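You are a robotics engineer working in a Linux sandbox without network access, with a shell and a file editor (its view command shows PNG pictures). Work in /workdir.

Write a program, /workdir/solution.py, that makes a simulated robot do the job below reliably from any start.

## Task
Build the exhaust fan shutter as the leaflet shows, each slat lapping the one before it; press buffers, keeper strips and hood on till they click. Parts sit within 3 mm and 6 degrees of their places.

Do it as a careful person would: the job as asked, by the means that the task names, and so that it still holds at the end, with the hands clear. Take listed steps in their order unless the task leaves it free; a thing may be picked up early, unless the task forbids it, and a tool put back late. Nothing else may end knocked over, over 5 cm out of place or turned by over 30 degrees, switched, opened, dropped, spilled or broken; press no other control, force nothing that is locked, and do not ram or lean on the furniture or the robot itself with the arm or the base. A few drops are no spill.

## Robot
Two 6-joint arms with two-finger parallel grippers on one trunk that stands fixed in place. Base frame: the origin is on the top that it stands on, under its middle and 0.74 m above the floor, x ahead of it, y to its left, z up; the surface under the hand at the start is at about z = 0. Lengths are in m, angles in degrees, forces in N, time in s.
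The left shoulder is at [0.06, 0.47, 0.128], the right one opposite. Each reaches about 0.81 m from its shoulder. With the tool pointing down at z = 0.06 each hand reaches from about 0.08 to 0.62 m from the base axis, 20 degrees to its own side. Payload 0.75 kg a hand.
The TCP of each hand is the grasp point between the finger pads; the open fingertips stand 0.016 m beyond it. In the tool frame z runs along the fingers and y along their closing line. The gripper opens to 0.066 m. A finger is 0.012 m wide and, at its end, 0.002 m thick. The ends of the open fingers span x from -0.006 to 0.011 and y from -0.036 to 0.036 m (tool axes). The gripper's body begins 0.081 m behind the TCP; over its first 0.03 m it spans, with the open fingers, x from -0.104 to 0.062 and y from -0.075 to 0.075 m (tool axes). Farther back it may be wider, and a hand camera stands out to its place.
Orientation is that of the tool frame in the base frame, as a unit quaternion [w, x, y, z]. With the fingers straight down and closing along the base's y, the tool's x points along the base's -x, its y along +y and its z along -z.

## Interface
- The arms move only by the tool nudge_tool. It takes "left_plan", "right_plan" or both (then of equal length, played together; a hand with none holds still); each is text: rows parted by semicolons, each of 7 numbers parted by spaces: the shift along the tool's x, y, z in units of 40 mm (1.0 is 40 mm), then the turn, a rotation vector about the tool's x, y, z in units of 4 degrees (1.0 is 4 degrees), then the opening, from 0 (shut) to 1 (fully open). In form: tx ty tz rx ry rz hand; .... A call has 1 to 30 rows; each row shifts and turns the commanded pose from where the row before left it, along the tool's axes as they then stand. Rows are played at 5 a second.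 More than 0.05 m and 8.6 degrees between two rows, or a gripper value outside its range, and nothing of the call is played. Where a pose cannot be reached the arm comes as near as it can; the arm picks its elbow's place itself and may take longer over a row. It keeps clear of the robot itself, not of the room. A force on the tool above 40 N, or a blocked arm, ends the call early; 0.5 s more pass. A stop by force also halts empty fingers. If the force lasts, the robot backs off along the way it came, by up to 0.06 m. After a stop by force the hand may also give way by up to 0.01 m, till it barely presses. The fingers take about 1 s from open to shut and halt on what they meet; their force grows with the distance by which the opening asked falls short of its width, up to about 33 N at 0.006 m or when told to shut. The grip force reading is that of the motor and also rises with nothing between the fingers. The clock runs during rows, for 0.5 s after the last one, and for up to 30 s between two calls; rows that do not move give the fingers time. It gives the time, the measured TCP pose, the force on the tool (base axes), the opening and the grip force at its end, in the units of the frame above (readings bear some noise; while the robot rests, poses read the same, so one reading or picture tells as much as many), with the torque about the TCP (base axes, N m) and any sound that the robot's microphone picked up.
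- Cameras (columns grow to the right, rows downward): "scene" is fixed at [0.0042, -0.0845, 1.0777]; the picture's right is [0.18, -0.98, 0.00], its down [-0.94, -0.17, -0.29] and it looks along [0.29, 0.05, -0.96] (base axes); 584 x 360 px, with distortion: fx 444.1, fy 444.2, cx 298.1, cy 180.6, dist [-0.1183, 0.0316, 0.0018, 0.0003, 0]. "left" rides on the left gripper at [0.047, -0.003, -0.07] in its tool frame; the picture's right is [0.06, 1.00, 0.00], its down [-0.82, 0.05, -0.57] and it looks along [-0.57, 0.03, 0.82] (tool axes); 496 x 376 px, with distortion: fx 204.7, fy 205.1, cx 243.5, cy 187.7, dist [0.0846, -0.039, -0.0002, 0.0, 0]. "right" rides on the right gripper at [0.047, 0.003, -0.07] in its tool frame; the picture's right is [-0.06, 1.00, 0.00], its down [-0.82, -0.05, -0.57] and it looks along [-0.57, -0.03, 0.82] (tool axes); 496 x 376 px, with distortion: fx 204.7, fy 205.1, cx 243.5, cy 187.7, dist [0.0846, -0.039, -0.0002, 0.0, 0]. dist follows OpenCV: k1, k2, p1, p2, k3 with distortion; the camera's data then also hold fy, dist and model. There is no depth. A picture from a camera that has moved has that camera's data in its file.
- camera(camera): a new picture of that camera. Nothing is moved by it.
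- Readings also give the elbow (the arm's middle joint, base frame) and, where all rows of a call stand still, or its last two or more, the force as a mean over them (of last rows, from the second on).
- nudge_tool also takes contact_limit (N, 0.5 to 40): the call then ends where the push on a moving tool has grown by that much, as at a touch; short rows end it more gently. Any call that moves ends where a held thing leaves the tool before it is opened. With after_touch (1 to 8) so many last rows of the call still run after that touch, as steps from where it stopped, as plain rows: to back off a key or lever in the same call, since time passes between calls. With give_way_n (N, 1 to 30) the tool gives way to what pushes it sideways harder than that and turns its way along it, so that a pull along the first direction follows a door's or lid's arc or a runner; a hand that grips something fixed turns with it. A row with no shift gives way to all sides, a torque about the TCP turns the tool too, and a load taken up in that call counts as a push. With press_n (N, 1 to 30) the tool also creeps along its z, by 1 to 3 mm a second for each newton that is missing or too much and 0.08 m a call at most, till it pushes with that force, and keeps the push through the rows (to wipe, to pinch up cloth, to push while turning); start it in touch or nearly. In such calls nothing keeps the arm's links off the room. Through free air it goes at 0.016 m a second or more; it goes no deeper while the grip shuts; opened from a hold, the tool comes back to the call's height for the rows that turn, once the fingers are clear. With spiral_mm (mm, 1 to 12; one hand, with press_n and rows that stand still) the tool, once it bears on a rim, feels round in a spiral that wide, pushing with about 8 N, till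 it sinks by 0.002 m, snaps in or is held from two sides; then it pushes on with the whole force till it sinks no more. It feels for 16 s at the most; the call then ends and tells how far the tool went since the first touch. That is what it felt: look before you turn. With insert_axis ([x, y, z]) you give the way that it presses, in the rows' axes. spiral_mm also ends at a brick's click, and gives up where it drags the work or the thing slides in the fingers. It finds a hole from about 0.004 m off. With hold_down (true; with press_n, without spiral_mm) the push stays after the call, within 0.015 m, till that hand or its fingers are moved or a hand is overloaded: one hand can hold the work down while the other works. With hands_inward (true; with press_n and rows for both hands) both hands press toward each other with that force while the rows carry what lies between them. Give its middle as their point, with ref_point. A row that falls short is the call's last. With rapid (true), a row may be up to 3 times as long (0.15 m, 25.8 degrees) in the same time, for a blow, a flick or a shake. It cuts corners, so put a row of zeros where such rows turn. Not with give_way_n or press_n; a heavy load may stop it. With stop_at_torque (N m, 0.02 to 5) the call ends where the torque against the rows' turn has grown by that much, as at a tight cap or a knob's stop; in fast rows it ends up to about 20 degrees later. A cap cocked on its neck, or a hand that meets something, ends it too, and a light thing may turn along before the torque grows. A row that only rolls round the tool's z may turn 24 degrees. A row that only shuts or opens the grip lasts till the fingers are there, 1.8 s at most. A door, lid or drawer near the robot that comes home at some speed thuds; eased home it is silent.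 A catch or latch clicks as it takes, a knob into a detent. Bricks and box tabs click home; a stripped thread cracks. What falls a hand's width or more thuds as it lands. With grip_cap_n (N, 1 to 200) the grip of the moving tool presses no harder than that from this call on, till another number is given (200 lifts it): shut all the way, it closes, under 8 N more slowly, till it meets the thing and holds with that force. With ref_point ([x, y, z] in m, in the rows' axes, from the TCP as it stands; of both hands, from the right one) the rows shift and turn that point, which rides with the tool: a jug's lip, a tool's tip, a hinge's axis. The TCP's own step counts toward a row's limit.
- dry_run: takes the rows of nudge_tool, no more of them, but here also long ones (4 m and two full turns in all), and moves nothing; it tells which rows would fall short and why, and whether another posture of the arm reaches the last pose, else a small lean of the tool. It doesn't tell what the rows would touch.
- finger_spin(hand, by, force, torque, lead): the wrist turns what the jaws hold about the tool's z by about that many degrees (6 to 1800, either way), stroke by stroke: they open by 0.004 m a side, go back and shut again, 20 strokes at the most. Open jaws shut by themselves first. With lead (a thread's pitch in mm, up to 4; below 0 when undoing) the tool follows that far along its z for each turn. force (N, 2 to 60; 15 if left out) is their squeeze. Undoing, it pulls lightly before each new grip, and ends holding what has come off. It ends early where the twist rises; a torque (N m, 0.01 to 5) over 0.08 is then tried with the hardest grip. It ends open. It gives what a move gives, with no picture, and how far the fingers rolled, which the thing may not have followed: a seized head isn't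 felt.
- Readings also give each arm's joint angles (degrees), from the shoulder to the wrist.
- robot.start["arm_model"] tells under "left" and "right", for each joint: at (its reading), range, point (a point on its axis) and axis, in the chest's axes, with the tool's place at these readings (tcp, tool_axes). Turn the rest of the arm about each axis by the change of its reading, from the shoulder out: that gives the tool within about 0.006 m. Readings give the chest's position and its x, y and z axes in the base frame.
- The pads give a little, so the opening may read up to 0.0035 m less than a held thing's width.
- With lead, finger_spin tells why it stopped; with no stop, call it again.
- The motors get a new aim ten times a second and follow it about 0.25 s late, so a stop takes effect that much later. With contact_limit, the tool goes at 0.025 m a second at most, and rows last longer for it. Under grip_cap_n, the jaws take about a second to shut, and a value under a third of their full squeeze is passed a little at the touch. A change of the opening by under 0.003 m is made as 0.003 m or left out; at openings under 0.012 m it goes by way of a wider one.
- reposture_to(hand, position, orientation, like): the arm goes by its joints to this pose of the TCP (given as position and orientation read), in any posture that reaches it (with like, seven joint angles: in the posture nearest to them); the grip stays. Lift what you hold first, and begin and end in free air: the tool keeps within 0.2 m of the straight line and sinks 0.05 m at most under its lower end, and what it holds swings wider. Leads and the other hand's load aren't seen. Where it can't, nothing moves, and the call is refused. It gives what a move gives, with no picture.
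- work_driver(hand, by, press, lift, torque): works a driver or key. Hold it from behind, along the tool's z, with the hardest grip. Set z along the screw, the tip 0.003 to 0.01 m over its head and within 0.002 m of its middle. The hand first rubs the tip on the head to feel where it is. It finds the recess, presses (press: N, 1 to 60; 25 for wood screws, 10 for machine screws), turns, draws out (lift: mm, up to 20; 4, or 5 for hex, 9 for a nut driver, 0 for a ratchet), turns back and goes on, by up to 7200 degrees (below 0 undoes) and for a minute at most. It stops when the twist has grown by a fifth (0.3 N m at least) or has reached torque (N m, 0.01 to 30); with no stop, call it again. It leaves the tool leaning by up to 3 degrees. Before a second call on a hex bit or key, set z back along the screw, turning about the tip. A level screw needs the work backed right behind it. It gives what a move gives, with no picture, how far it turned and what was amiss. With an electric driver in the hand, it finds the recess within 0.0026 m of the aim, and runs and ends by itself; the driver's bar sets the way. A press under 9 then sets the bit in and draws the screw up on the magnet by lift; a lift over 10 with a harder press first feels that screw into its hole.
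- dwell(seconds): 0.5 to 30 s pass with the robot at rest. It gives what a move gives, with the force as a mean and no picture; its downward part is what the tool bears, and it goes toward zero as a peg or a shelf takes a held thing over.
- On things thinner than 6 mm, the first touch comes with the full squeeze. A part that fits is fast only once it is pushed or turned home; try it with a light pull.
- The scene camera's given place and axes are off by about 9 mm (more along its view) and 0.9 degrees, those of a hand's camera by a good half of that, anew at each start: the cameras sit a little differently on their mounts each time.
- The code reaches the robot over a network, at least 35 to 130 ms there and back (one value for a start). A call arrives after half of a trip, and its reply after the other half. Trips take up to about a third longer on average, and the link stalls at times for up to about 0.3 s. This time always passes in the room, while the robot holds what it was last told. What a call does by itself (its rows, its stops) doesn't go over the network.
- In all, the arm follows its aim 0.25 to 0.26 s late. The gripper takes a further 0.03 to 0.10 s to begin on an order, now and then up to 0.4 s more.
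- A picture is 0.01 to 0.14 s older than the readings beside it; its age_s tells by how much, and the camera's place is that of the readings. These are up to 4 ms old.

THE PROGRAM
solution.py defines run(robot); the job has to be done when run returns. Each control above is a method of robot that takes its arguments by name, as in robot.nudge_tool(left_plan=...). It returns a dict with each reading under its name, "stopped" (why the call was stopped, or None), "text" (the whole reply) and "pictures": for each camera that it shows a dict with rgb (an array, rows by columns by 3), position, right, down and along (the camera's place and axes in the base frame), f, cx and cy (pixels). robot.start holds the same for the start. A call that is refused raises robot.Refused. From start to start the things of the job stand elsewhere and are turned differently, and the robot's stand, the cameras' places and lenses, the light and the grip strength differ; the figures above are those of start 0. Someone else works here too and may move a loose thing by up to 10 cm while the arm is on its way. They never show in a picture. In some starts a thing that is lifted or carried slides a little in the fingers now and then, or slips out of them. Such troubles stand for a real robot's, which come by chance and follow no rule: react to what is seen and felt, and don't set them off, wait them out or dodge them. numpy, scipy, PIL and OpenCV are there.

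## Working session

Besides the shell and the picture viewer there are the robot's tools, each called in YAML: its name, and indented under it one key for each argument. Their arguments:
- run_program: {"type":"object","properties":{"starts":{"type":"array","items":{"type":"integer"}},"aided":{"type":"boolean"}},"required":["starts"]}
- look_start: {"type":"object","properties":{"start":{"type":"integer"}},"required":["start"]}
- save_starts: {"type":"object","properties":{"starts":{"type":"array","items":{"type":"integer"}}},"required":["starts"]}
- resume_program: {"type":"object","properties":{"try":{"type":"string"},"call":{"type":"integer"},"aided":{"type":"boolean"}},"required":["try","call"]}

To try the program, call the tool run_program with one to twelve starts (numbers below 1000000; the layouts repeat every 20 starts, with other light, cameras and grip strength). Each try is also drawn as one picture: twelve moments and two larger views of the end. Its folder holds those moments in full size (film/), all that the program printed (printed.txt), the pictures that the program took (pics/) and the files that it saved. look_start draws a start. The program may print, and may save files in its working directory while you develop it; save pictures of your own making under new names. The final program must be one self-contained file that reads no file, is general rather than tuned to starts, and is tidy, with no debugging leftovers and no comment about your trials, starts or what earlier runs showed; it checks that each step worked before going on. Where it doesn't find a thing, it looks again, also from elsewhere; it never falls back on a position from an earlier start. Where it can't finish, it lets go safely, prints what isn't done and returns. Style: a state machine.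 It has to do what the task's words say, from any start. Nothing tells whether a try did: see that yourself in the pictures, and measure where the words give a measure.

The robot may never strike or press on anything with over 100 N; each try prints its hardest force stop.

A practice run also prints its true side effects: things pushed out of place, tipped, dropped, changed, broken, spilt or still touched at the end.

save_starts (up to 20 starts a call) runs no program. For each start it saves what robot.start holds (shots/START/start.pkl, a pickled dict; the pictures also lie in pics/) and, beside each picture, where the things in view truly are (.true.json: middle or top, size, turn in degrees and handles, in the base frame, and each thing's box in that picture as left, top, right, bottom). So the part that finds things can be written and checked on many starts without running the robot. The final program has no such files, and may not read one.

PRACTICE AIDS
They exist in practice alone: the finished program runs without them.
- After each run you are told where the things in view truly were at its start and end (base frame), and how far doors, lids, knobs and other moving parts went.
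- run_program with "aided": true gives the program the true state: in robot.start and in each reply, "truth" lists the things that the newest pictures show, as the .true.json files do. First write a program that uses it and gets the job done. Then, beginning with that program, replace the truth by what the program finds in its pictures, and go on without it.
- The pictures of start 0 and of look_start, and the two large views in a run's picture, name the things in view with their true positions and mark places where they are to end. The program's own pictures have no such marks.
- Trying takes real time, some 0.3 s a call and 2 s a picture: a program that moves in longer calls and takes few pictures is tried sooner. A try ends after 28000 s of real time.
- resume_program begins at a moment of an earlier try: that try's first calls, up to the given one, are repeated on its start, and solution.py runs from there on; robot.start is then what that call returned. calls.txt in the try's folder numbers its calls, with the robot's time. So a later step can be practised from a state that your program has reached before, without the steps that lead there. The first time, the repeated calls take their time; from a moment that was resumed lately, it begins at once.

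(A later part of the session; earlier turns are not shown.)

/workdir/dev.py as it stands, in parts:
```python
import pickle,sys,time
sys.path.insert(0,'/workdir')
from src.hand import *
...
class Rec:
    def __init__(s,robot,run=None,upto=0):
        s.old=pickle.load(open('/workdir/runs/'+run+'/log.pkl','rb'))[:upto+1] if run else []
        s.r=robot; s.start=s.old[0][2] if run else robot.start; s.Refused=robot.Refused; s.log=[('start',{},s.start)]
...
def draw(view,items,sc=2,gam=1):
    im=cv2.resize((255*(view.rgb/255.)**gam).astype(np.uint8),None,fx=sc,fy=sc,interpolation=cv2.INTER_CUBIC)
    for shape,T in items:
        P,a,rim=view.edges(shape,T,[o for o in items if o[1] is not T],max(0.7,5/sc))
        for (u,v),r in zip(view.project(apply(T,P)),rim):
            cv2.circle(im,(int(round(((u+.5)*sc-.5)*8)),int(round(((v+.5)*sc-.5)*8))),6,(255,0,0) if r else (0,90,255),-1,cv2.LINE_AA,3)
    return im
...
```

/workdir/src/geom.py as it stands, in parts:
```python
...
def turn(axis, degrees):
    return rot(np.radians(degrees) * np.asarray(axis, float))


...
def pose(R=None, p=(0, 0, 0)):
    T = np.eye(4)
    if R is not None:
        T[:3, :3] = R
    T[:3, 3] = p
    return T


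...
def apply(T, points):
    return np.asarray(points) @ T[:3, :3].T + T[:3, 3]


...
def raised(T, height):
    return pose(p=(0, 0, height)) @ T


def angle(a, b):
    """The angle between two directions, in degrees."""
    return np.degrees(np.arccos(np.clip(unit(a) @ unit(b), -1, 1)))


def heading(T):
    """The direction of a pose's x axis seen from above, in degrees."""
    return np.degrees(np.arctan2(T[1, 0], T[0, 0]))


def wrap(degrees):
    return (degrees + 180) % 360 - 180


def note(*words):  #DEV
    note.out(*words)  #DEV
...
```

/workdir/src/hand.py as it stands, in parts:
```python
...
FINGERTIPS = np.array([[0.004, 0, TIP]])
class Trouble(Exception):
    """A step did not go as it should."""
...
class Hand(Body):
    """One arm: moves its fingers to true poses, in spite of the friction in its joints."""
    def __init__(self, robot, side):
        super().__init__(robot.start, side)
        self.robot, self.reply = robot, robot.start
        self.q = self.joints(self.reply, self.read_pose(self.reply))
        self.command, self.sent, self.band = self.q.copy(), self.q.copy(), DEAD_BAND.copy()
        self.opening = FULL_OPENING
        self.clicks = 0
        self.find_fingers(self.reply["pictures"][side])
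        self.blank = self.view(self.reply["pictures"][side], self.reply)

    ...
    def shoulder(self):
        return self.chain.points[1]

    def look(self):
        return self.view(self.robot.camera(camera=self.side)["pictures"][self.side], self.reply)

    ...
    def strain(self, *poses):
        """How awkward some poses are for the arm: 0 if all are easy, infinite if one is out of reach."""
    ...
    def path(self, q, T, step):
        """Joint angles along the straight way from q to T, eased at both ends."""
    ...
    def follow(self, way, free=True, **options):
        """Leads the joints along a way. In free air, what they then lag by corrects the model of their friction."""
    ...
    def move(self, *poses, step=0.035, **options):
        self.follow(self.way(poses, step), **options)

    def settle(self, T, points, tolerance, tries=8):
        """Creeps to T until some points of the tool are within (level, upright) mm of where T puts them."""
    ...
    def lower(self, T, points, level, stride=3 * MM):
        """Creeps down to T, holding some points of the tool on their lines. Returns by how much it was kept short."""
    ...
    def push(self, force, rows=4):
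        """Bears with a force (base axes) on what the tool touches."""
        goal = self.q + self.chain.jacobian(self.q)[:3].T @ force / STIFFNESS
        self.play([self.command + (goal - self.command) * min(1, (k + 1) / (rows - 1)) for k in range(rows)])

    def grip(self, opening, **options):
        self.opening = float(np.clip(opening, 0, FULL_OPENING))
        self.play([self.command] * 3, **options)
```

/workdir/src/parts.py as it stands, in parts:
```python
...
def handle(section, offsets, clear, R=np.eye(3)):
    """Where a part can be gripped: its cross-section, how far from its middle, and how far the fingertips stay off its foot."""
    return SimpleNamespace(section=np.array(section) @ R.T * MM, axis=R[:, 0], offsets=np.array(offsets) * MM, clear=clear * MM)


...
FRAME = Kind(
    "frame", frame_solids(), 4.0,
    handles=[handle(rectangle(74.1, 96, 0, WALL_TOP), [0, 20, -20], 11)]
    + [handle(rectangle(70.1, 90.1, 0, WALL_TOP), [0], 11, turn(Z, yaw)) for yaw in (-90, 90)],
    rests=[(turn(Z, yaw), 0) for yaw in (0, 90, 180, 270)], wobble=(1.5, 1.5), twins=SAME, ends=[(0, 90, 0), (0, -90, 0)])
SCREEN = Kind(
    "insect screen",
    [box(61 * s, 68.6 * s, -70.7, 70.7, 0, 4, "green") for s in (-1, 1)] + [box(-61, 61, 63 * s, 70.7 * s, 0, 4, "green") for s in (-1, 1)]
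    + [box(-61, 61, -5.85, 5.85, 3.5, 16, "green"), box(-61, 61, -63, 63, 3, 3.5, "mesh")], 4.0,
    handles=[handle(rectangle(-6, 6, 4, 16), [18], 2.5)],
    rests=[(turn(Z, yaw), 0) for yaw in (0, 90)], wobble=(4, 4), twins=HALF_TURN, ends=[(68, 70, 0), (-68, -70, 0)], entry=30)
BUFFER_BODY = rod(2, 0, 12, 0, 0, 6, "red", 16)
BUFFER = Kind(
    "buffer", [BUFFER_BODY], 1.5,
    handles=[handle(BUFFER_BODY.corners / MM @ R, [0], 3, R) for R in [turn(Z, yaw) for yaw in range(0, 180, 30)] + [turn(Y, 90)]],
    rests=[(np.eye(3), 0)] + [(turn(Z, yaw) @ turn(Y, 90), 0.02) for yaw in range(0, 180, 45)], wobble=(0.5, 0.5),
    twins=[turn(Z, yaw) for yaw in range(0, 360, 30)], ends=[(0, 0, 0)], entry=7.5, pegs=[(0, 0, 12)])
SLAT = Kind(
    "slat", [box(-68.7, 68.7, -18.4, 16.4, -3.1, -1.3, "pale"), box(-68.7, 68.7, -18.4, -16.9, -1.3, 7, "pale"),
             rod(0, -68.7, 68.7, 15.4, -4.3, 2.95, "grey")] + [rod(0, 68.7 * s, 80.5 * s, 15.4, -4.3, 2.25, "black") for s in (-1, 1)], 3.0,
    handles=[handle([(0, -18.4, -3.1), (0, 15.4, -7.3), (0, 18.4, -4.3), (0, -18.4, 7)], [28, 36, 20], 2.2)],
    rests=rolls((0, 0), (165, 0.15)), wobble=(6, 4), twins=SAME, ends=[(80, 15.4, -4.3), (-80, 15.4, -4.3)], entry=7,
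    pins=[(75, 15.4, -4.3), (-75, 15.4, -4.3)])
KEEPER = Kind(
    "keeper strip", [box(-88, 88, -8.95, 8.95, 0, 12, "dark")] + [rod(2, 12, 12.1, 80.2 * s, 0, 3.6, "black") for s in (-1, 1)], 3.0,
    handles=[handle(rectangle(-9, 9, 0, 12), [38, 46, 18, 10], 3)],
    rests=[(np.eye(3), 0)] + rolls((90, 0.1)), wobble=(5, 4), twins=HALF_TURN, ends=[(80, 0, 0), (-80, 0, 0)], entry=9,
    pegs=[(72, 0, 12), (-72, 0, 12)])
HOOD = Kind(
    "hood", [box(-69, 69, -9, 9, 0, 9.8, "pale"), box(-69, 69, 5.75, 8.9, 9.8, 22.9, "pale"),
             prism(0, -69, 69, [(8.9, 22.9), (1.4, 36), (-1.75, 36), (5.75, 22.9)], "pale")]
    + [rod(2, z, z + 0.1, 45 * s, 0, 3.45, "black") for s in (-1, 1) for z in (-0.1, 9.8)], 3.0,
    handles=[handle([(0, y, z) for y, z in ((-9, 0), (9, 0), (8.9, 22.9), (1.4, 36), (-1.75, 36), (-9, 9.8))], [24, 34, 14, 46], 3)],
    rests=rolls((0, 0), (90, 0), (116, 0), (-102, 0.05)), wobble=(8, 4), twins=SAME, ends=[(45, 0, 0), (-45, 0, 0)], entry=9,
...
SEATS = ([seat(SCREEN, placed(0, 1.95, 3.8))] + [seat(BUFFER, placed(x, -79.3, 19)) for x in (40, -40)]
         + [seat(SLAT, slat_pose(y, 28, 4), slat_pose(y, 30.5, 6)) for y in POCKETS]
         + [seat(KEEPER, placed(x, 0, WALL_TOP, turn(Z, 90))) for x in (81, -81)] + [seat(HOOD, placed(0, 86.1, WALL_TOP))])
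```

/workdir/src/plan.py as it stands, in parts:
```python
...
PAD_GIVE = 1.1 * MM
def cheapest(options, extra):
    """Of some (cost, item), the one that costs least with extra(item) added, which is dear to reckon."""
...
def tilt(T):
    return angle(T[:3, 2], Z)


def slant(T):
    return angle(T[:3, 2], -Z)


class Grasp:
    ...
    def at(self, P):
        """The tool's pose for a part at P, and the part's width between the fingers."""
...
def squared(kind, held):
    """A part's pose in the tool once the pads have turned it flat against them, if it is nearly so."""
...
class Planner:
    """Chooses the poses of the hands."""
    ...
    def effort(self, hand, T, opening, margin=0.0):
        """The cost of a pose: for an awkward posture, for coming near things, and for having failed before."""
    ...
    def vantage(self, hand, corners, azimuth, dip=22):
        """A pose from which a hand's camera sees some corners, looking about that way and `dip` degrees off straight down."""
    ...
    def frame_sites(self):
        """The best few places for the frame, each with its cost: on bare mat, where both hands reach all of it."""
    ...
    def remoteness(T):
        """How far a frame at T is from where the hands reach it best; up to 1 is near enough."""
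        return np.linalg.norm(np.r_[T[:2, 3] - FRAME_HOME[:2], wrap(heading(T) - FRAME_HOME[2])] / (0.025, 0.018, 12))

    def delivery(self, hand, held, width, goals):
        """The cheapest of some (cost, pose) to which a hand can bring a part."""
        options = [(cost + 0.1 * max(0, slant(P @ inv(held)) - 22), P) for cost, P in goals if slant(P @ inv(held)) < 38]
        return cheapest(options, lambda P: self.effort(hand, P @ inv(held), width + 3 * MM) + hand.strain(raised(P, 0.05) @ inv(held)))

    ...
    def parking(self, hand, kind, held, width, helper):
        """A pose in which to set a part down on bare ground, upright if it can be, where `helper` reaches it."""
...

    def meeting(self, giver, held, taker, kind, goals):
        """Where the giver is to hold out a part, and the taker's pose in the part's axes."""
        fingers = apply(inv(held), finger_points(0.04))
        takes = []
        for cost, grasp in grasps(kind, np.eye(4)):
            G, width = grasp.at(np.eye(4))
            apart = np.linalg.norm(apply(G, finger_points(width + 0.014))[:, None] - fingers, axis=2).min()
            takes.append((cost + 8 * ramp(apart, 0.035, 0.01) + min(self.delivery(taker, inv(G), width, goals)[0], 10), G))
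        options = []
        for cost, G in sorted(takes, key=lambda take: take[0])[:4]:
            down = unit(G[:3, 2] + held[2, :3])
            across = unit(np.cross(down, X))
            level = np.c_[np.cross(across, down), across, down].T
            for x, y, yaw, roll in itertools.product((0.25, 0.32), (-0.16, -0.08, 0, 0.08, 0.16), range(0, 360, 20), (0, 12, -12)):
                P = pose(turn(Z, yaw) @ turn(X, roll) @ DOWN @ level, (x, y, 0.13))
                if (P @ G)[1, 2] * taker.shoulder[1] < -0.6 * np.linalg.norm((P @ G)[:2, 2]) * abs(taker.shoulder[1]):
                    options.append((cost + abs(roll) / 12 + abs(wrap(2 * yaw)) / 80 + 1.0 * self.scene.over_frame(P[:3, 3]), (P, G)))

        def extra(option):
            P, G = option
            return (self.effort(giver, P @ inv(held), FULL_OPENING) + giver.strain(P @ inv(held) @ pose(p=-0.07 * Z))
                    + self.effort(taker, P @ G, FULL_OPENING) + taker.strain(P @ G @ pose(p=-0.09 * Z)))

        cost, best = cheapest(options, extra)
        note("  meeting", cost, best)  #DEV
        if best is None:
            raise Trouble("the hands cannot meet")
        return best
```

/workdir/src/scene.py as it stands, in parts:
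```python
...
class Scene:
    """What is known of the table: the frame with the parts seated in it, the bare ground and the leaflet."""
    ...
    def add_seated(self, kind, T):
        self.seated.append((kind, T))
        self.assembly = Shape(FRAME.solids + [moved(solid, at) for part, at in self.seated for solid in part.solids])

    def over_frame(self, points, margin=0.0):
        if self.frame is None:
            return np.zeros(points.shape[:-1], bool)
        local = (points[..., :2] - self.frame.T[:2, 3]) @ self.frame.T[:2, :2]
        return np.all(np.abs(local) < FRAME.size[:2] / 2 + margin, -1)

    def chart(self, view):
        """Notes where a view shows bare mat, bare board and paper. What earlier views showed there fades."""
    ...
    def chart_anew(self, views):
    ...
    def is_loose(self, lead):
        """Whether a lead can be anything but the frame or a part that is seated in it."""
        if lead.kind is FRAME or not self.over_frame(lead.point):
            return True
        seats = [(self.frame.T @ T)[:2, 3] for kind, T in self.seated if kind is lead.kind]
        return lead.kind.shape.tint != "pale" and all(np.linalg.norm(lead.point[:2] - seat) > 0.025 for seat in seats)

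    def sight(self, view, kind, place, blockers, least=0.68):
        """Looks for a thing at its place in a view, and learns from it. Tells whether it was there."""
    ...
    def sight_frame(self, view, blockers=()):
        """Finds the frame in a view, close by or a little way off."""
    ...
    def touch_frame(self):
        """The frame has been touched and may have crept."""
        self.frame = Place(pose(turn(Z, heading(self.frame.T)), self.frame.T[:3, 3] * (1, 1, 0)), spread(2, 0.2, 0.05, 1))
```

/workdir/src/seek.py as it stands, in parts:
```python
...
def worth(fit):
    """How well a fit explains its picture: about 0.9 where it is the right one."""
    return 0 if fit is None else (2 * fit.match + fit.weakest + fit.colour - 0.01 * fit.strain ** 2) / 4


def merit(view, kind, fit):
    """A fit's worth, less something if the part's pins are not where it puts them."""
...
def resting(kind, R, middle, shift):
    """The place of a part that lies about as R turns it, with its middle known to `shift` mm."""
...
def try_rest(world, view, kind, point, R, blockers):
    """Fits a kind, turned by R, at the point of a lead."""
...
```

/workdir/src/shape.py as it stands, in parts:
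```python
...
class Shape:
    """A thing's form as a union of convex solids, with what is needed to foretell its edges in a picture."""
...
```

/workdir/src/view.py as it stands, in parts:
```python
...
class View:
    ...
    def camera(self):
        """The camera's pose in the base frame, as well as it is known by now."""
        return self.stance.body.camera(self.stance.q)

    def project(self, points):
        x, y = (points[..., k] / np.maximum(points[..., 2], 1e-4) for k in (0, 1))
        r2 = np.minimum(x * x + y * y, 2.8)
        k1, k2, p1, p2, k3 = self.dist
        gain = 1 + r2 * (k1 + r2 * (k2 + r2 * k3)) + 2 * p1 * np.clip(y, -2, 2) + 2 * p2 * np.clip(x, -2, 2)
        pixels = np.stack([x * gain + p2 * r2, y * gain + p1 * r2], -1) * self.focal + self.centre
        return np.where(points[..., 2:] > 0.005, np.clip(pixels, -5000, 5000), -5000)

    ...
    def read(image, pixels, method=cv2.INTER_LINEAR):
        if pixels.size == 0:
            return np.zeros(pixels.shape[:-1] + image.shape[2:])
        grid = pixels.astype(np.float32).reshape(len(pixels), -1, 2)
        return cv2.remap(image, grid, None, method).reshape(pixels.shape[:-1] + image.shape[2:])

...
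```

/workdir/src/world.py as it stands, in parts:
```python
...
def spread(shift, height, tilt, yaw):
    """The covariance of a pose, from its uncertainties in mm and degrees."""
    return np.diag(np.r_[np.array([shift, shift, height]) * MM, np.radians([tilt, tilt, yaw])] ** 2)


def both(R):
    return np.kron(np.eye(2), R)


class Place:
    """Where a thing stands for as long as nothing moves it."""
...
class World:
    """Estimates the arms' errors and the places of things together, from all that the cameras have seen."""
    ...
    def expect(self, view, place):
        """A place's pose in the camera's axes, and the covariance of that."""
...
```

```bash
cd /workdir && python3 - <<'E'
s=open('src/parts.py').read()
s=s.replace("""    handles=[handle(BUFFER_BODY.corners / MM @ R, [0], 3, R) for R in [turn(Z, yaw) for yaw in range(0, 180, 30)] + [turn(Y, 90)]],
""","""    handles=[handle(BUFFER_BODY.corners / MM @ R, [0], clear, R)
             for R, clear in [(turn(Z, yaw), 3) for yaw in range(0, 180, 30)] + [(turn(Y, 90), 1.5)]],
""")
open('src/parts.py','w').write(s)
E
cat > src/job.py <<'E'
from src.plan import *

REST = np.array([0.24, 0.34, 0.17])
SURVEY = np.array([(0.19, 0.1, 0.25), (0.33, 0.1, 0.25), (0.42, 0.29, 0.25), (0.28, 0.29, 0.25), (0.15, 0.29, 0.25)])
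PRESS_LIMIT = 31
SETBACKS_PER_PART = 8


class Job:
    """The state machine. Each state does one step, checks it, and returns the next state."""

    def __init__(self, robot):
        self.hands = [Hand(robot, side) for side in ("left", "right")]
        self.world = World(self.hands)
        self.scene = Scene(self.world)
        self.plan = Planner(self.scene, self.hands)
        self.hand = None  # the hand at work; the other one rests
        self.step, self.kind = 0, FRAME  # how many seats are filled, and what is being handled
        self.part, self.held, self.target = None, None, None  # its place, its pose in the tool, its seat in the frame
        self.views, self.visited, self.hint = [], [], None
        self.surveys = self.setbacks = self.set_downs = self.clicks = 0

    def run(self, state="begin"):
        while state != "done":
            note("STATE", state, self)  #DEV
            try:
                state = getattr(self, state)()
            except Trouble as trouble:
                print(f"{self.kind.name}, {state}: {trouble}")
                self.setbacks += 1
                state = "done" if state == "give_up" else "recover" if self.setbacks <= SETBACKS_PER_PART else "give_up"

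    # ---- moving and looking

    def other(self, hand):
        return self.hands[1 - self.hands.index(hand)]

    def travel(self, hand, T):
        load = apply(self.held, self.kind.corners) if hand is self.hand and self.held is not None else np.zeros((0, 3))
        try:
            hand.follow(self.plan.route(hand, T, load))
        except Trouble:
            self.plan.failed.append(T)
            raise

    def rest(self, hand):
        self.travel(hand, pose(DOWN, REST * hand.mirror))

    def use(self, hand):
        if self.hand not in (hand, None):
            self.rest(self.hand)
        self.hand = hand

    def look_at(self, hand, corners, azimuth, dip=22):
        self.use(hand)
        hand.opening = FULL_OPENING
        self.travel(hand, self.plan.vantage(hand, corners, azimuth, dip))
        view = hand.look()
        self.scene.chart(view)
        return view

    def goals(self):
        """The poses, each with a cost, to which the thing in hand is to go."""
        if self.kind is FRAME:
            return self.plan.frame_sites()
        return [(0, self.scene.frame.T @ SEATS[self.step].release @ twin) for twin in self.kind.twins]

    def remember(self, P):
        """Notes that the part is likely to be found at about P."""
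        point = apply(P, self.kind.middle)
        self.hint = SimpleNamespace(kind=self.kind, score=1, point=np.r_[point[:2], 0.012], yaw=heading(P))

    # ---- finding

    def begin(self):
        for hand in self.hands:
            self.rest(hand)
        return "survey"

    def survey(self):
        self.views, self.visited = [], []
        swing = turn(Z, (0, 50, -50)[self.surveys % 3])
        self.surveys += 1
        for hand in self.hands:
            self.use(hand)
            hand.opening = FULL_OPENING
            for point in SURVEY:
                T = pose(swing @ DOWN, point * hand.mirror)
                if self.plan.effort(hand, T, FULL_OPENING) < 3:
                    self.travel(hand, T)
                    self.views.append(hand.look())
        self.scene.chart_anew(self.views)
        return "find"

    def leads(self):
        found = [lead for view in self.views for lead in leads(view, self.kind) if self.scene.is_loose(lead)]
        spent = [point for tint, point in self.visited if tint == self.kind.shape.tint]
        kept = []
        for lead in sorted(found, key=lambda lead: -lead.score):
            if all(np.linalg.norm(lead.point[:2] - point[:2]) > 0.022 for point in spent + [other.point for other in kept]):
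                kept.append(lead)
        note("  leads", [(round(float(lead.score), 2), lead.point[:2].round(3).tolist()) for lead in kept[:5]])  #DEV
        return kept[:3]

    def find(self):
        hints, self.hint = [self.hint] * bool(self.hint), None
        for lead in hints + self.leads():
            self.part = self.examine(lead)
            self.visited.append((self.kind.shape.tint, lead.point))
            if self.part:
                self.visited.append((self.kind.shape.tint, self.part.T[:3, 3]))
                return "calibrate" if self.kind is FRAME else "pick"
        self.views = []
        raise Trouble("not found")

    def examine(self, lead):
        """Looks at a lead from two or three sides. Returns the place of the part, if it is one."""
        kind, sights = lead.kind, []
        hand = min(self.hands, key=lambda hand: np.linalg.norm(lead.point - hand.shoulder))
        along = wrap(2 * lead.yaw) / 2
        for azimuth in (along - 90 * np.sign(along + 0.1), along, along + 50, along - 50):
            outline = apply(pose(turn(Z, lead.yaw), lead.point), (kind.corners - kind.middle) * (1, 1, 0.5) + 0.012 * np.sign(kind.corners - kind.middle))
            view = self.look_at(hand, outline, azimuth)
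            near = [other for other in leads(view, kind, lead.point) if self.scene.is_loose(other)]
            if near:
                seen = min(near, key=lambda other: np.linalg.norm(other.point - lead.point) - 0.1 * other.score)
                if not sights or np.linalg.norm(seen.point - lead.point) > 0.025:
                    sights, yaw = [], seen.yaw
                lead = seen
            elif self.scene.over_frame(lead.point, 0.03) and kind is not FRAME:
                yaw = lead.yaw
            else:
                return None
            blockers = [] if kind is FRAME else self.scene.blockers(view)
            fits = [try_rest(self.world, view, kind, lead.point, turn(Z, yaw) @ R, blockers) for R, _ in kind.rests]
            sights.append((view, blockers, fits, np.array([merit(view, kind, fit) for fit in fits])))
            scores = np.mean([sight[3] for sight in sights], 0) - [odd for _, odd in kind.rests]
            best = scores.argmax()
            note("  examine", kind.name, lead.score, yaw, (sights[-1][3] * 100).round(), view, kind, fits[best])  #DEV
            if len(sights) > 1 and (scores[best] > 0.8 or scores[best] < 0.55) or len(sights) > 2:
                break
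        if scores[best] < 0.62:
            return None
        sights.sort(key=lambda sight: -sight[3][best])
        T, R = sights[0][0].camera @ sights[0][2][best].T, turn(Z, yaw) @ kind.rests[best][0]
        flat = np.linalg.svd((T[:3, :3] @ R.T)[:2, :2])
        place = resting(kind, block_diag(flat[0] @ flat[2], 1) @ R, apply(T, kind.middle), 5)
        self.world.add(sights[0][0], place, sights[0][2][best])
        for view, blockers, _, _ in sights[1:]:
            self.scene.sight(view, kind, place, blockers, 0.74)
        return self.find_hole(hand, place) if kind is BUFFER else place

    def find_hole(self, hand, place):
        """Tells a buffer's hollow end from its closed one. Returns its place with z toward the closed end."""
        hollow = {}
        for end in (1, -1):
            outward = end * place.T[:3, 2]
            if outward[2] > -0.7 and all(abs(depth) < 9 for depth in hollow.values()):
                azimuth = np.degrees(np.arctan2(-outward[1], -outward[0])) if outward[2] < 0.7 else heading(hand.T) + 180
                view = self.look_at(hand, apply(place.T, 2 * BUFFER.corners - BUFFER.middle), azimuth, 50 if outward[2] < 0.7 else 15)
                self.scene.sight(view, BUFFER, place, self.scene.blockers(view))
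                hollow[end] = hollowness(view, self.world.expect(view, place)[0], end)
        note("  hollow", hollow, view)  #DEV
        if hollow[1] > hollow.get(-1, 0.25):
            return resting(BUFFER, place.T[:3, :3] @ turn(X, 180), apply(place.T, BUFFER.middle), 1)
        return place

    def calibrate(self):
        """Both hands look at the frame from several sides, which tells each arm's errors."""
        self.scene.frame, views = self.part, []
        for hand in (self.hand, self.other(self.hand)):
            for azimuth in (0, -80, 80, -150):
                views.append(self.look_at(hand, apply(self.scene.frame.T, FRAME.corners * (0.8, 0.8, 1)), azimuth * hand.mirror[1]))
                if not self.scene.sight_frame(views[-1]):
                    self.remember(self.scene.frame.T)
                    raise Trouble("the frame is not where it was")
        self.scene.chart_anew(self.views + views)
        self.part = self.scene.frame
        if self.plan.remoteness(self.part.T) > 1 and self.set_downs < 3:
            site = self.plan.frame_sites()[0][1]
            if self.plan.remoteness(self.part.T) > self.plan.remoteness(site) + 0.7:
                return "pick"
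        return "next_part"

    def next_part(self):
        self.step, self.setbacks, self.set_downs, self.plan.failed = len(self.scene.seated), 0, 0, []
        if self.step == len(SEATS):
            self.rest(self.hand)
            return "done"
        self.kind = SEATS[self.step].kind
        return "find"

    # ---- handling

    def close_on(self, hand, width):
        hand.grip(0)
        note("  grip", hand.width * 1e3, width * 1e3)  #DEV
        if not width - 7 * MM < hand.width < width + 3 * MM:
            raise Trouble("the fingers did not close on it as they should")

    def see_held(self, view, guesses, doubt):
        """Finds from a view how the part sits in the fingers."""
        hand, kind = self.hand, self.kind
        if hand.width < 4 * MM:
            raise Trouble("it has left the fingers")
        for scale in (1, 3):
            cov = both(hand.mount[:3, :3].T) @ doubt @ both(hand.mount[:3, :3]) * scale ** 2
            fit = max((view.fit(kind.shape, inv(hand.mount) @ guess, cov) for guess in guesses), key=worth)
            note("  held", view, kind, fit, inv(hand.mount) @ guesses[0])  #DEV
            if worth(fit) > 0.72 or scale > 1 and worth(fit) > 0.6:
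                self.held = hand.mount @ fit.T
                return
        raise Trouble("it does not sit in the fingers as it should")

    def pick(self):
        kind, part = self.kind, self.part
        self.remember(part.T)
        hand, grasp, spare = self.plan.pick(kind, part.T, self.goals())
        self.use(hand)
        hand.opening = FULL_OPENING
        T, width = grasp.at(part.T)
        depth = np.ptp(kind.corners @ part.T[2, :3])
        self.travel(hand, raised(T, depth + 0.022))
        view = hand.look()
        if not self.scene.sight(view, kind, part, [] if kind is FRAME else self.scene.blockers(view), 0.6):
            raise Trouble("it is not where it was")
        T, width = grasp.at(part.T)
        self.plan.failed.append(T)
        hand.opening = min(width + spare, FULL_OPENING)
        hand.move(raised(T, depth + 2 * MM), step=0.012)
        hand.settle(raised(T, depth + 2 * MM), FINGERTIPS, (1, 2), 3)
        short = hand.lower(T, FINGERTIPS, 1, 4 * MM)
        if short > (8 if kind is FRAME else 3) * MM:
            raise Trouble("something is in the fingers' way")
        if short > 0.7 * MM:
            hand.move(raised(hand.T, 0.6 * MM), free=False)
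        lying = inv(hand.T) @ part.T
        lying[1, 3] = (inv(T) @ part.T)[1, 3]
        self.close_on(hand, width)
        self.held = squared(kind, lying)
        hand.move(raised(hand.T, 0.055), step=0.012)
        self.see_held(hand.look(), [self.held, lying], spread(1.5, 2, 3, 2) if kind is not FRAME else spread(3, 6, 3, 2))
        self.plan.failed.pop()
        return "route"

    def route(self):
        cost, self.target = self.plan.delivery(self.hand, self.held, self.hand.width, self.goals())
        detour = self.plan.detour(self.kind, self.held)
        note("  route", cost, detour)  #DEV
        if cost > detour:
            self.target = None
            return "hand_over" if self.kind is not BUFFER and slant(self.held) > 60 else "set_down"
        if self.kind is FRAME:
            return "set_down"
        self.target = inv(self.scene.frame.T) @ self.target
        return "insert"

    def let_go(self, spare):
        hand = self.hand
        self.remember(hand.T @ self.held)
        hand.push(np.zeros(3), 2)
        hand.grip(hand.width + PAD_GIVE + spare)
        self.held = None
        hand.move(hand.T @ pose(p=-0.03 * Z), step=0.008)

    def set_down(self):
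        hand, kind = self.hand, self.kind
        self.set_downs += 1
        if self.set_downs > 5:
            return "give_up"
        if kind is FRAME:
            site = self.scene.frame.T if self.target is None else self.target
            T = site @ inv(squared(kind, self.held))
            self.scene.frame = None
        else:
            helper = hand if tilt(DOWN @ self.held[:3, :3]) > 40 or self.setbacks else self.other(hand)
            T = self.plan.parking(hand, kind, self.held, hand.width, helper)
        self.travel(hand, raised(T, 0.03))
        hand.move(raised(T, 0.012), step=0.008)
        hand.lower(raised(T, -5 * MM), FINGERTIPS, 2, 2.5 * MM)
        hand.move(raised(hand.T, 0.6 * MM), free=False)
        self.let_go(0.008)
        return "find"

    def hand_over(self):
        giver, taker, kind = self.hand, self.other(self.hand), self.kind
        P, G = self.plan.meeting(giver, self.held, taker, kind, self.goals())
        self.travel(giver, P @ inv(self.held))
        self.see_held(giver.look(), [self.held], spread(1, 1, 1.5, 1.5))
        part = Place(giver.T @ self.held, spread(3, 3, 1.5, 1.5))
        width = np.ptp(kind.handles[0].section[:, 1])
        taker.opening = FULL_OPENING
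        self.travel(taker, part.T @ G @ pose(p=-0.09 * Z))
        taker.move(part.T @ G @ pose(p=-0.05 * Z), step=0.015)
        view = taker.look()
        reach = giver.width / 2 / MM + 16
        if not self.scene.sight(view, kind, part, [(Shape([box(-16, 18, -reach, reach, -60, 17, "")]), inv(view.camera) @ giver.T)], 0.55):
            raise Trouble("the other hand does not see it")
        taker.opening = width + 0.016
        taker.move(part.T @ G, step=0.008)
        taker.settle(part.T @ G, FINGERTIPS, (1, 1), 4)
        held = inv(taker.T) @ part.T
        self.close_on(taker, width)
        self.hand, self.held = taker, held
        giver.grip(giver.width + 0.014)
        giver.move(giver.T @ pose(p=-0.07 * Z), step=0.015)
        self.rest(giver)
        self.see_held(taker.look(), [self.held], spread(2, 2, 3, 3))
        return "route"

    # ---- building

    def see_both(self, doubt):
        """One picture tells how the part sits in the fingers and where the frame is. Returns how far its ends are off the seat."""
        view = self.hand.look()
        self.see_held(view, [self.held], doubt)
        if not self.scene.sight_frame(view, [(self.kind.shape, inv(self.hand.mount) @ self.held)]):
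            raise Trouble("the frame is not where it was")
        off = apply(inv(self.scene.frame.T) @ self.hand.T @ self.held, self.kind.ends) - apply(self.target, self.kind.ends)
        note("  off", (off * 1e3).round(1).tolist())  #DEV
        return off

    def over_seat(self, height, shift=(0, 0)):
        return self.scene.frame.T @ pose(p=np.r_[shift, height]) @ self.target @ inv(self.held)

    def insert(self):
        hand, kind = self.hand, self.kind
        steady, loose = spread(1, 1, 1, 1), spread(1.5, 1.5, 3, 1.5)
        self.travel(hand, self.over_seat(kind.entry + 0.03, (0, -0.03 * (kind is HOOD))))
        self.see_both(loose)
        for shift in np.array([(0, 0), (0, 0), (0.7, 0.7), (-0.7, -0.7), (0.7, -0.7), (-0.7, 0.7)]) * MM:
            hand.move(self.over_seat(kind.entry + 3 * MM, shift), step=0.008)
            for _ in range(3):
                hand.settle(self.over_seat(kind.entry + 2.5 * MM, shift), apply(self.held, kind.ends), (0.4, 1))
                if np.abs(self.see_both(steady)[:, :2] - shift).max() < 0.6 * MM:
                    break
            hand.lower(self.over_seat(0, shift), apply(self.held, kind.ends), 0.5, 3 * MM if kind is SCREEN else 2 * MM)
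            self.scene.touch_frame()
            if self.see_both(loose)[:, 2].max() < (kind.entry - 2.5 * MM if len(kind.pegs) else 3 * MM):
                return "release"
            hand.move(raised(hand.T, kind.entry), step=0.004)
        raise Trouble("it does not go in")

    def press(self, clicks):
        """Bears down harder and harder, until so many clicks have been heard in all."""
        hand, force = self.hand, 10
        for _ in range(7):
            before = hand.clicks
            hand.push(-force * Z)
            self.clicks += hand.clicks - before
            note("      press", force, hand.force, hand.T[:3, 3] * 1e3, [l for l in hand.reply["text"].splitlines() if "heard" in l])  #DEV
            if self.clicks >= clicks or hand.force[2] > PRESS_LIMIT - 3:
                break
            force += min(7, PRESS_LIMIT - hand.force[2])

    def release(self):
        self.clicks = 0
        if len(self.kind.pegs):
            self.press(1)
        self.let_go(3.5 * MM)
        return "check"

    def see_seated(self):
        """Looks at the part on its seat. Returns its pose in the frame's axes, or None."""
        kind, seat = self.kind, SEATS[self.step]
        T = seat.T @ inv(seat.release) @ self.target
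        self.scene.touch_frame()
        for azimuth in (0, 90):
            outline = apply(self.scene.frame.T @ T, kind.corners + 0.015 * np.sign(kind.corners - kind.middle))
            view = self.look_at(self.hand, outline, heading(self.hand.T) + 180 + azimuth)
            if self.scene.sight_frame(view, [(kind.shape, inv(view.camera) @ self.scene.frame.T @ T)]):
                frame = self.world.expect(view, self.scene.frame)[0]
                axes = both(view.camera[:3, :3].T)
                fit = view.fit(kind.shape, frame @ T, axes @ spread(1.5, 2, 2, 1) @ axes.T, [(self.scene.assembly, frame)])
                note("  seated", view, kind, fit, frame @ T)  #DEV
                if worth(fit) > 0.6:
                    return inv(frame) @ fit.T, T
        return None, T

    def check(self):
        kind = self.kind
        found, T = self.see_seated()
        if found is None:
            raise Trouble("it is not on its seat")
        off = apply(found, kind.ends) - apply(T, kind.ends)
        note("  check", (off * 1e3).round(1).tolist(), angle(found[:3, 2], T[:3, 2]), self.clicks)  #DEV
        if np.abs(off[:, :2]).max() > 3 * MM or off[:, 2].max() > (kind.entry - 1.5 * MM if len(kind.pegs) else 2.5 * MM):
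            raise Trouble("it is not on its seat")
        if self.clicks < len(kind.pegs):
            self.part = Place(self.scene.frame.T @ found, spread(1, 1, 1, 1))
            return "press_home"
        self.scene.add_seated(kind, T)
        self.hint = None
        return "next_part"

    def press_home(self):
        """Presses the part over each of its pegs with the shut fingertips."""
        hand, kind = self.hand, self.kind
        for peg in sorted(apply(self.part.T, kind.pegs), key=lambda peg: -peg[2]):
            if self.clicks < len(kind.pegs):
                T = self.plan.poke(hand, peg, heading(self.part.T))
                hand.opening = 0
                self.travel(hand, raised(T, 0.012))
                hand.settle(raised(T, 5 * MM), FINGERTIPS, (0.7, 2), 4)
                hand.lower(raised(T, -2 * MM), FINGERTIPS, 0.7)
                self.press(self.clicks + 1)
                hand.move(raised(hand.T, 0.015), step=0.006, free=False)
        self.set_downs += 1
        if self.set_downs > 2:
            self.clicks = len(kind.pegs)
        return "check"

    # ---- setbacks

    def recover(self):
        hand = self.hand or self.hands[0]
        hand.move(raised(hand.T, 1 * MM), free=False)
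        if self.held is not None:
            self.remember(hand.T @ self.held)
            if hand.width > 4 * MM:
                hand.move(raised(hand.T, max(0.005, 0.09 - hand.T[2, 3])), step=0.012)
                self.target = None
                return "set_down"
            self.held = None
        if hand.opening < hand.width + 2 * MM:
            hand.grip(hand.width + 0.006)
        hand.move(raised(hand.T, max(0.005, 0.09 - hand.T[2, 3])), step=0.012)
        return "find" if self.views else "survey"

    def give_up(self):
        print("Not done: " + ", ".join(seat.kind.name for seat in SEATS[len(self.scene.seated):]))
        hand = self.hand or self.hands[0]
        if self.held is not None:
            hand.lower(raised(hand.T, -hand.T[2, 3]), FINGERTIPS, 2, 4 * MM)
            self.let_go(0.008)
        self.rest(hand)
        return "done"


def run(robot):
    Job(robot).run()
E
python3 - <<'E'
s=open('/workdir/src/hand.py').read()
s=s.replace("        self.clicks = 0\n","        self.clicks = 0\n        self.mirror = np.array([1, np.sign(self.shoulder[1]), 1])\n")
open('/workdir/src/hand.py','w').write(s)
s=open('/workdir/src/seek.py').read()
s+='''

def hollowness(view, T, end):
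    """How much darker than its rim the middle of one end face of a buffer at T is."""
    around = np.linspace(0, 2 * np.pi, 12, endpoint=False)
    rings = np.array([np.c_[r * np.cos(around), r * np.sin(around), np.full(12, 6 + 6 * end)] for r in (1.0, 4.2)]) * MM
    middle, rim = np.median(view.read(view.image, view.project(apply(T, rings)))[..., 0], 1)
    return np.log((rim + 8) / (middle + 8))
'''
open('/workdir/src/seek.py','w').write(s)
s=open('/workdir/src/plan.py').read()
s=s.replace('''    def meeting(self''','''    def poke(self, hand, point, along):
        """A pose in which the shut fingertips touch a point, lying across a part that runs `along` that heading."""
        options = []
        for yaw, lean, roll in itertools.product((90, -90, 45, -45, 135, -135), (0, 8, -8, 16, -16, 24, -24), (0, 10, -10)):
            R = turn(Z, along + yaw) @ DOWN @ turn(Y, lean) @ turn(X, roll)
            options.append((abs(abs(yaw) - 90) / 45 + abs(lean) / 8 + abs(roll) / 8, pose(R, point - R @ (FINGERTIPS[0] - np.sign(lean) * 3 * MM * X))))
        T = cheapest(options, lambda T: self.effort(hand, raised(T, 4 * MM), 0) + hand.strain(raised(T, 0.04)))[1]
        if T is None:
            raise Trouble("a peg is out of reach")
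        return T

    def meeting(self''')
open('/workdir/src/plan.py','w').write(s)
E
cat > harness.py <<'E'
"""Dev harness: logs, overlays and checkpoints for the Job."""
import sys,os,pickle,time,hashlib,io,traceback
sys.path.insert(0,'/workdir')
from src.job import *
import src.job as J
from dev import draw,U
np.set_printoptions(linewidth=200,suppress=True,precision=2)
KINDS=dict(FRAME=FRAME,SCREEN=SCREEN,BUFFER=BUFFER,SLAT=SLAT,KEEPER=KEEPER,HOOD=HOOD)
os.makedirs('/workdir/store',exist_ok=True)
class Tap:
    def __init__(s,robot,n=0): s.r=robot; s.start=robot.start; s.Refused=robot.Refused; s.n=n; s.truth=robot.start.get('truth'); s.t=robot.start.get('t')
    def __getattr__(s,name):
        def f(**k):
            s.n+=1; out=getattr(s.r,name)(**k); s.truth=out.get('truth') or s.truth; s.t=out.get('t',s.t)
            odd=[l for l in out['text'].split('\n') if l and not l.startswith(('left','right','t:','chest','camera'))]
            if (odd or out.get('stopped')) and name!='camera': say('    !',out.get('stopped'),' | '.join(odd)[:400])
            return out
        return f
def revive(cls,d,gain):
    v=cls.__new__(cls); v.__dict__.update(d); v.maps={}; v.image=cv2.GaussianBlur((v.rgb*gain).astype(np.float32),(0,0),0.6); return v
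class P(pickle.Pickler):
    def persistent_id(s,o):
        if isinstance(o,Tap): return 'robot'
        if isinstance(o,Kind): return [k for k in KINDS if KINDS[k] is o][0]
        if isinstance(o,np.ndarray) and o.dtype==np.uint8 and o.size>50000:
            f='/workdir/store/'+hashlib.md5(o.tobytes()).hexdigest()+'.png'
            if not os.path.exists(f): cv2.imwrite(f,o)
            return f
    def reducer_override(s,o):
        if isinstance(o,View): return revive,(View,{k:v for k,v in o.__dict__.items() if k not in('image','maps')},o.stance.body.gain)
        return NotImplemented
def dump(o,f):
    import gzip
    with gzip.open(f,'wb',1) as g: P(g).dump(o)
def load(f,robot=None):
    import gzip
    class Q(pickle.Unpickler):
        def persistent_load(s,i): return robot if i=='robot' else KINDS[i] if i in KINDS else cv2.imread(i,-1)
    return Q(gzip.open(f,'rb')).load()
S=SimpleNamespace(tap=None,log=None,k=0,stop=None,t0=time.time())
class Stop(BaseException): pass
def say(*w):
    line=' '.join('%.3g'%x if isinstance(x,(float,np.floating)) else str(x).replace('\n','') for x in w)
    print(S.tap.n if S.tap else '',line,file=S.log or sys.stdout,flush=True)
def out(*w):
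    w=list(w)
    if w[0]=='STATE':
        job=w[2]; say('STATE',w[1],job.kind.name,job.step,'t=%s real=%d'%(S.tap.t,time.time()-S.t0))
        dump((job,w[1]),'ck/%04d_%s.pkl'%(S.tap.n,w[1]))
        if S.stop and S.stop(job,w[1]): raise Stop
        return
    vs=[i for i,x in enumerate(w) if isinstance(x,View)]
    if vs:
        i=vs[0]; v=w[i]; rest=w[i+1:]; w=w[:i]; items=[]
        if rest:
            kind,fit=rest[:2]
            if fit is None: w.append('no fit')
            else:
                w.append('W%.2f m%.2f w%.2f c%.2f s%.1f n%d'%(worth(fit),fit.match,fit.weakest,fit.colour,fit.strain,fit.count)); items=[(kind.shape,fit.T)]
                if len(rest)>2: w.append(np.round(both(v.camera[:3,:3])@gap(fit.T,rest[2])*U,1))
        if S.tap:
            S.k+=1; cv2.imwrite('dbg/%04d_%d_%s.jpg'%(S.tap.n,S.k,w[0].strip()),draw(v,items,2)[:,:,::-1])
            dump((v,rest),'dbg/%04d_%d_%s.pkl'%(S.tap.n,S.k,w[0].strip()))
    say(*w)
note.out=out
def go(robot,resume=None,stop=None,tweak=None):
    for d in('ck','dbg'): os.makedirs(d,exist_ok=True)
    S.log=open('detail.txt','w'); S.stop=stop; S.t0=time.time()
    S.tap=Tap(robot,int(os.path.basename(resume)[:4]) if resume else 0)
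    J.print=lambda *w:(print(S.tap.n,*w),say('PRINT',*w))
    job,state=load('/workdir/runs/'+resume,S.tap) if resume else (Job(S.tap),'begin')
    if tweak: state=tweak(job,state) or state
    try: job.run(state)
    except Stop: pass
    except Exception: traceback.print_exc(limit=-3,file=sys.stdout); say(traceback.format_exc())
    print('end: seated',len(job.scene.seated),'calls',S.tap.n,'t',S.tap.t,'real',int(time.time()-S.t0))
E
cat > solution.py <<'E'
import sys; sys.path.insert(0,'/workdir')
import harness as H
def run(robot): H.go(robot,stop=lambda job,state: state=='next_part' and len(job.scene.seated)>=3)
E
python3 -c "import harness"
```

```text
(no output)
```

run_program:
  starts: [0]
  aided: true

```text
start 0: the program ran to its end; ended at 824 s after 447 calls; force stops 0; side effects: none; picture: runs/019_start0/film.png
truly, at the start (base frame, m): shutter frame middle [0.337, 0.089, 0.022], turned -85.0 degrees; shutter slat middle [0.242, 0.31, 0.024], turned -90.0 degrees; shutter slat middle [0.306, 0.31, 0.024], turned -90.0 degrees; shutter slat middle [0.37, 0.31, 0.024], turned -90.0 degrees; shutter slat middle [0.434, 0.31, 0.024], turned -90.0 degrees; shutter slat middle [0.498, 0.31, 0.024], turned -90.0 degrees; insect screen middle [0.327, -0.14, 0.024], turned -61.0 degrees; rubber buffer middle [0.462, -0.103, 0.015], turned -167.0 degrees; rubber buffer middle [0.285, -0.37, 0.006], turned -96.0 degrees; keeper strip middle [0.325, -0.267, 0.015], turned -90.0 degrees; keeper strip middle [0.327, -0.415, 0.011], turned -178.0 degrees; rain hood middle [0.472, -0.314, 0.016], turned -78.0 degrees; trim board middle [0.35, -0.205, 0.008], turned -90.0 degrees; slat board middle [0.37, 0.31, 0.011], turned -90.0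 degrees; brown plug middle [0.525, -0.218, 0.006], turned 0.0 degrees; leaflet middle [0.635, 0.075, 0.133], turned -90.0 degrees
truly, at the end (base frame, m): shutter frame middle [0.271, 0.046, 0.024], turned -180.0 degrees; shutter slat middle [0.242, 0.31, 0.024], turned -90.0 degrees; shutter slat middle [0.306, 0.31, 0.024], turned -90.0 degrees; shutter slat middle [0.37, 0.31, 0.024], turned -90.0 degrees; shutter slat middle [0.434, 0.31, 0.024], turned -90.0 degrees; shutter slat middle [0.498, 0.31, 0.024], turned -90.0 degrees; insect screen middle [0.327, -0.131, 0.046], turned -59.0 degrees; rubber buffer middle [0.462, -0.103, 0.015], turned -167.0 degrees; rubber buffer middle [0.285, -0.37, 0.006], turned -96.0 degrees; keeper strip middle [0.325, -0.267, 0.015], turned -90.0 degrees; keeper strip middle [0.327, -0.415, 0.011], turned -178.0 degrees; rain hood middle [0.472, -0.314, 0.016], turned -78.0 degrees; slat board middle [0.37, 0.31, 0.011], turned -90.0 degrees; trim board middle [0.35, -0.205, 0.008], turned -90.0 degrees; brown lead middle [0.525, -0.345, 0.003]; brown plug middle [0.525, -0.218, 0.006], turned 0.0 degrees
112 insect screen, find: not found
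153 insect screen, find: not found
196 insect screen, find: not found
239 insect screen, find: not found
284 insect screen, find: not found
321 insect screen, find: not found
364 insect screen, find: not found
405 insect screen, find: not found
446 insect screen, find: not found
446 Not done: insect screen, buffer, buffer, slat, slat, slat, slat, slat, keeper strip, keeper strip, hood
end: seated 0 calls 447 t 824.3 real 1203
```

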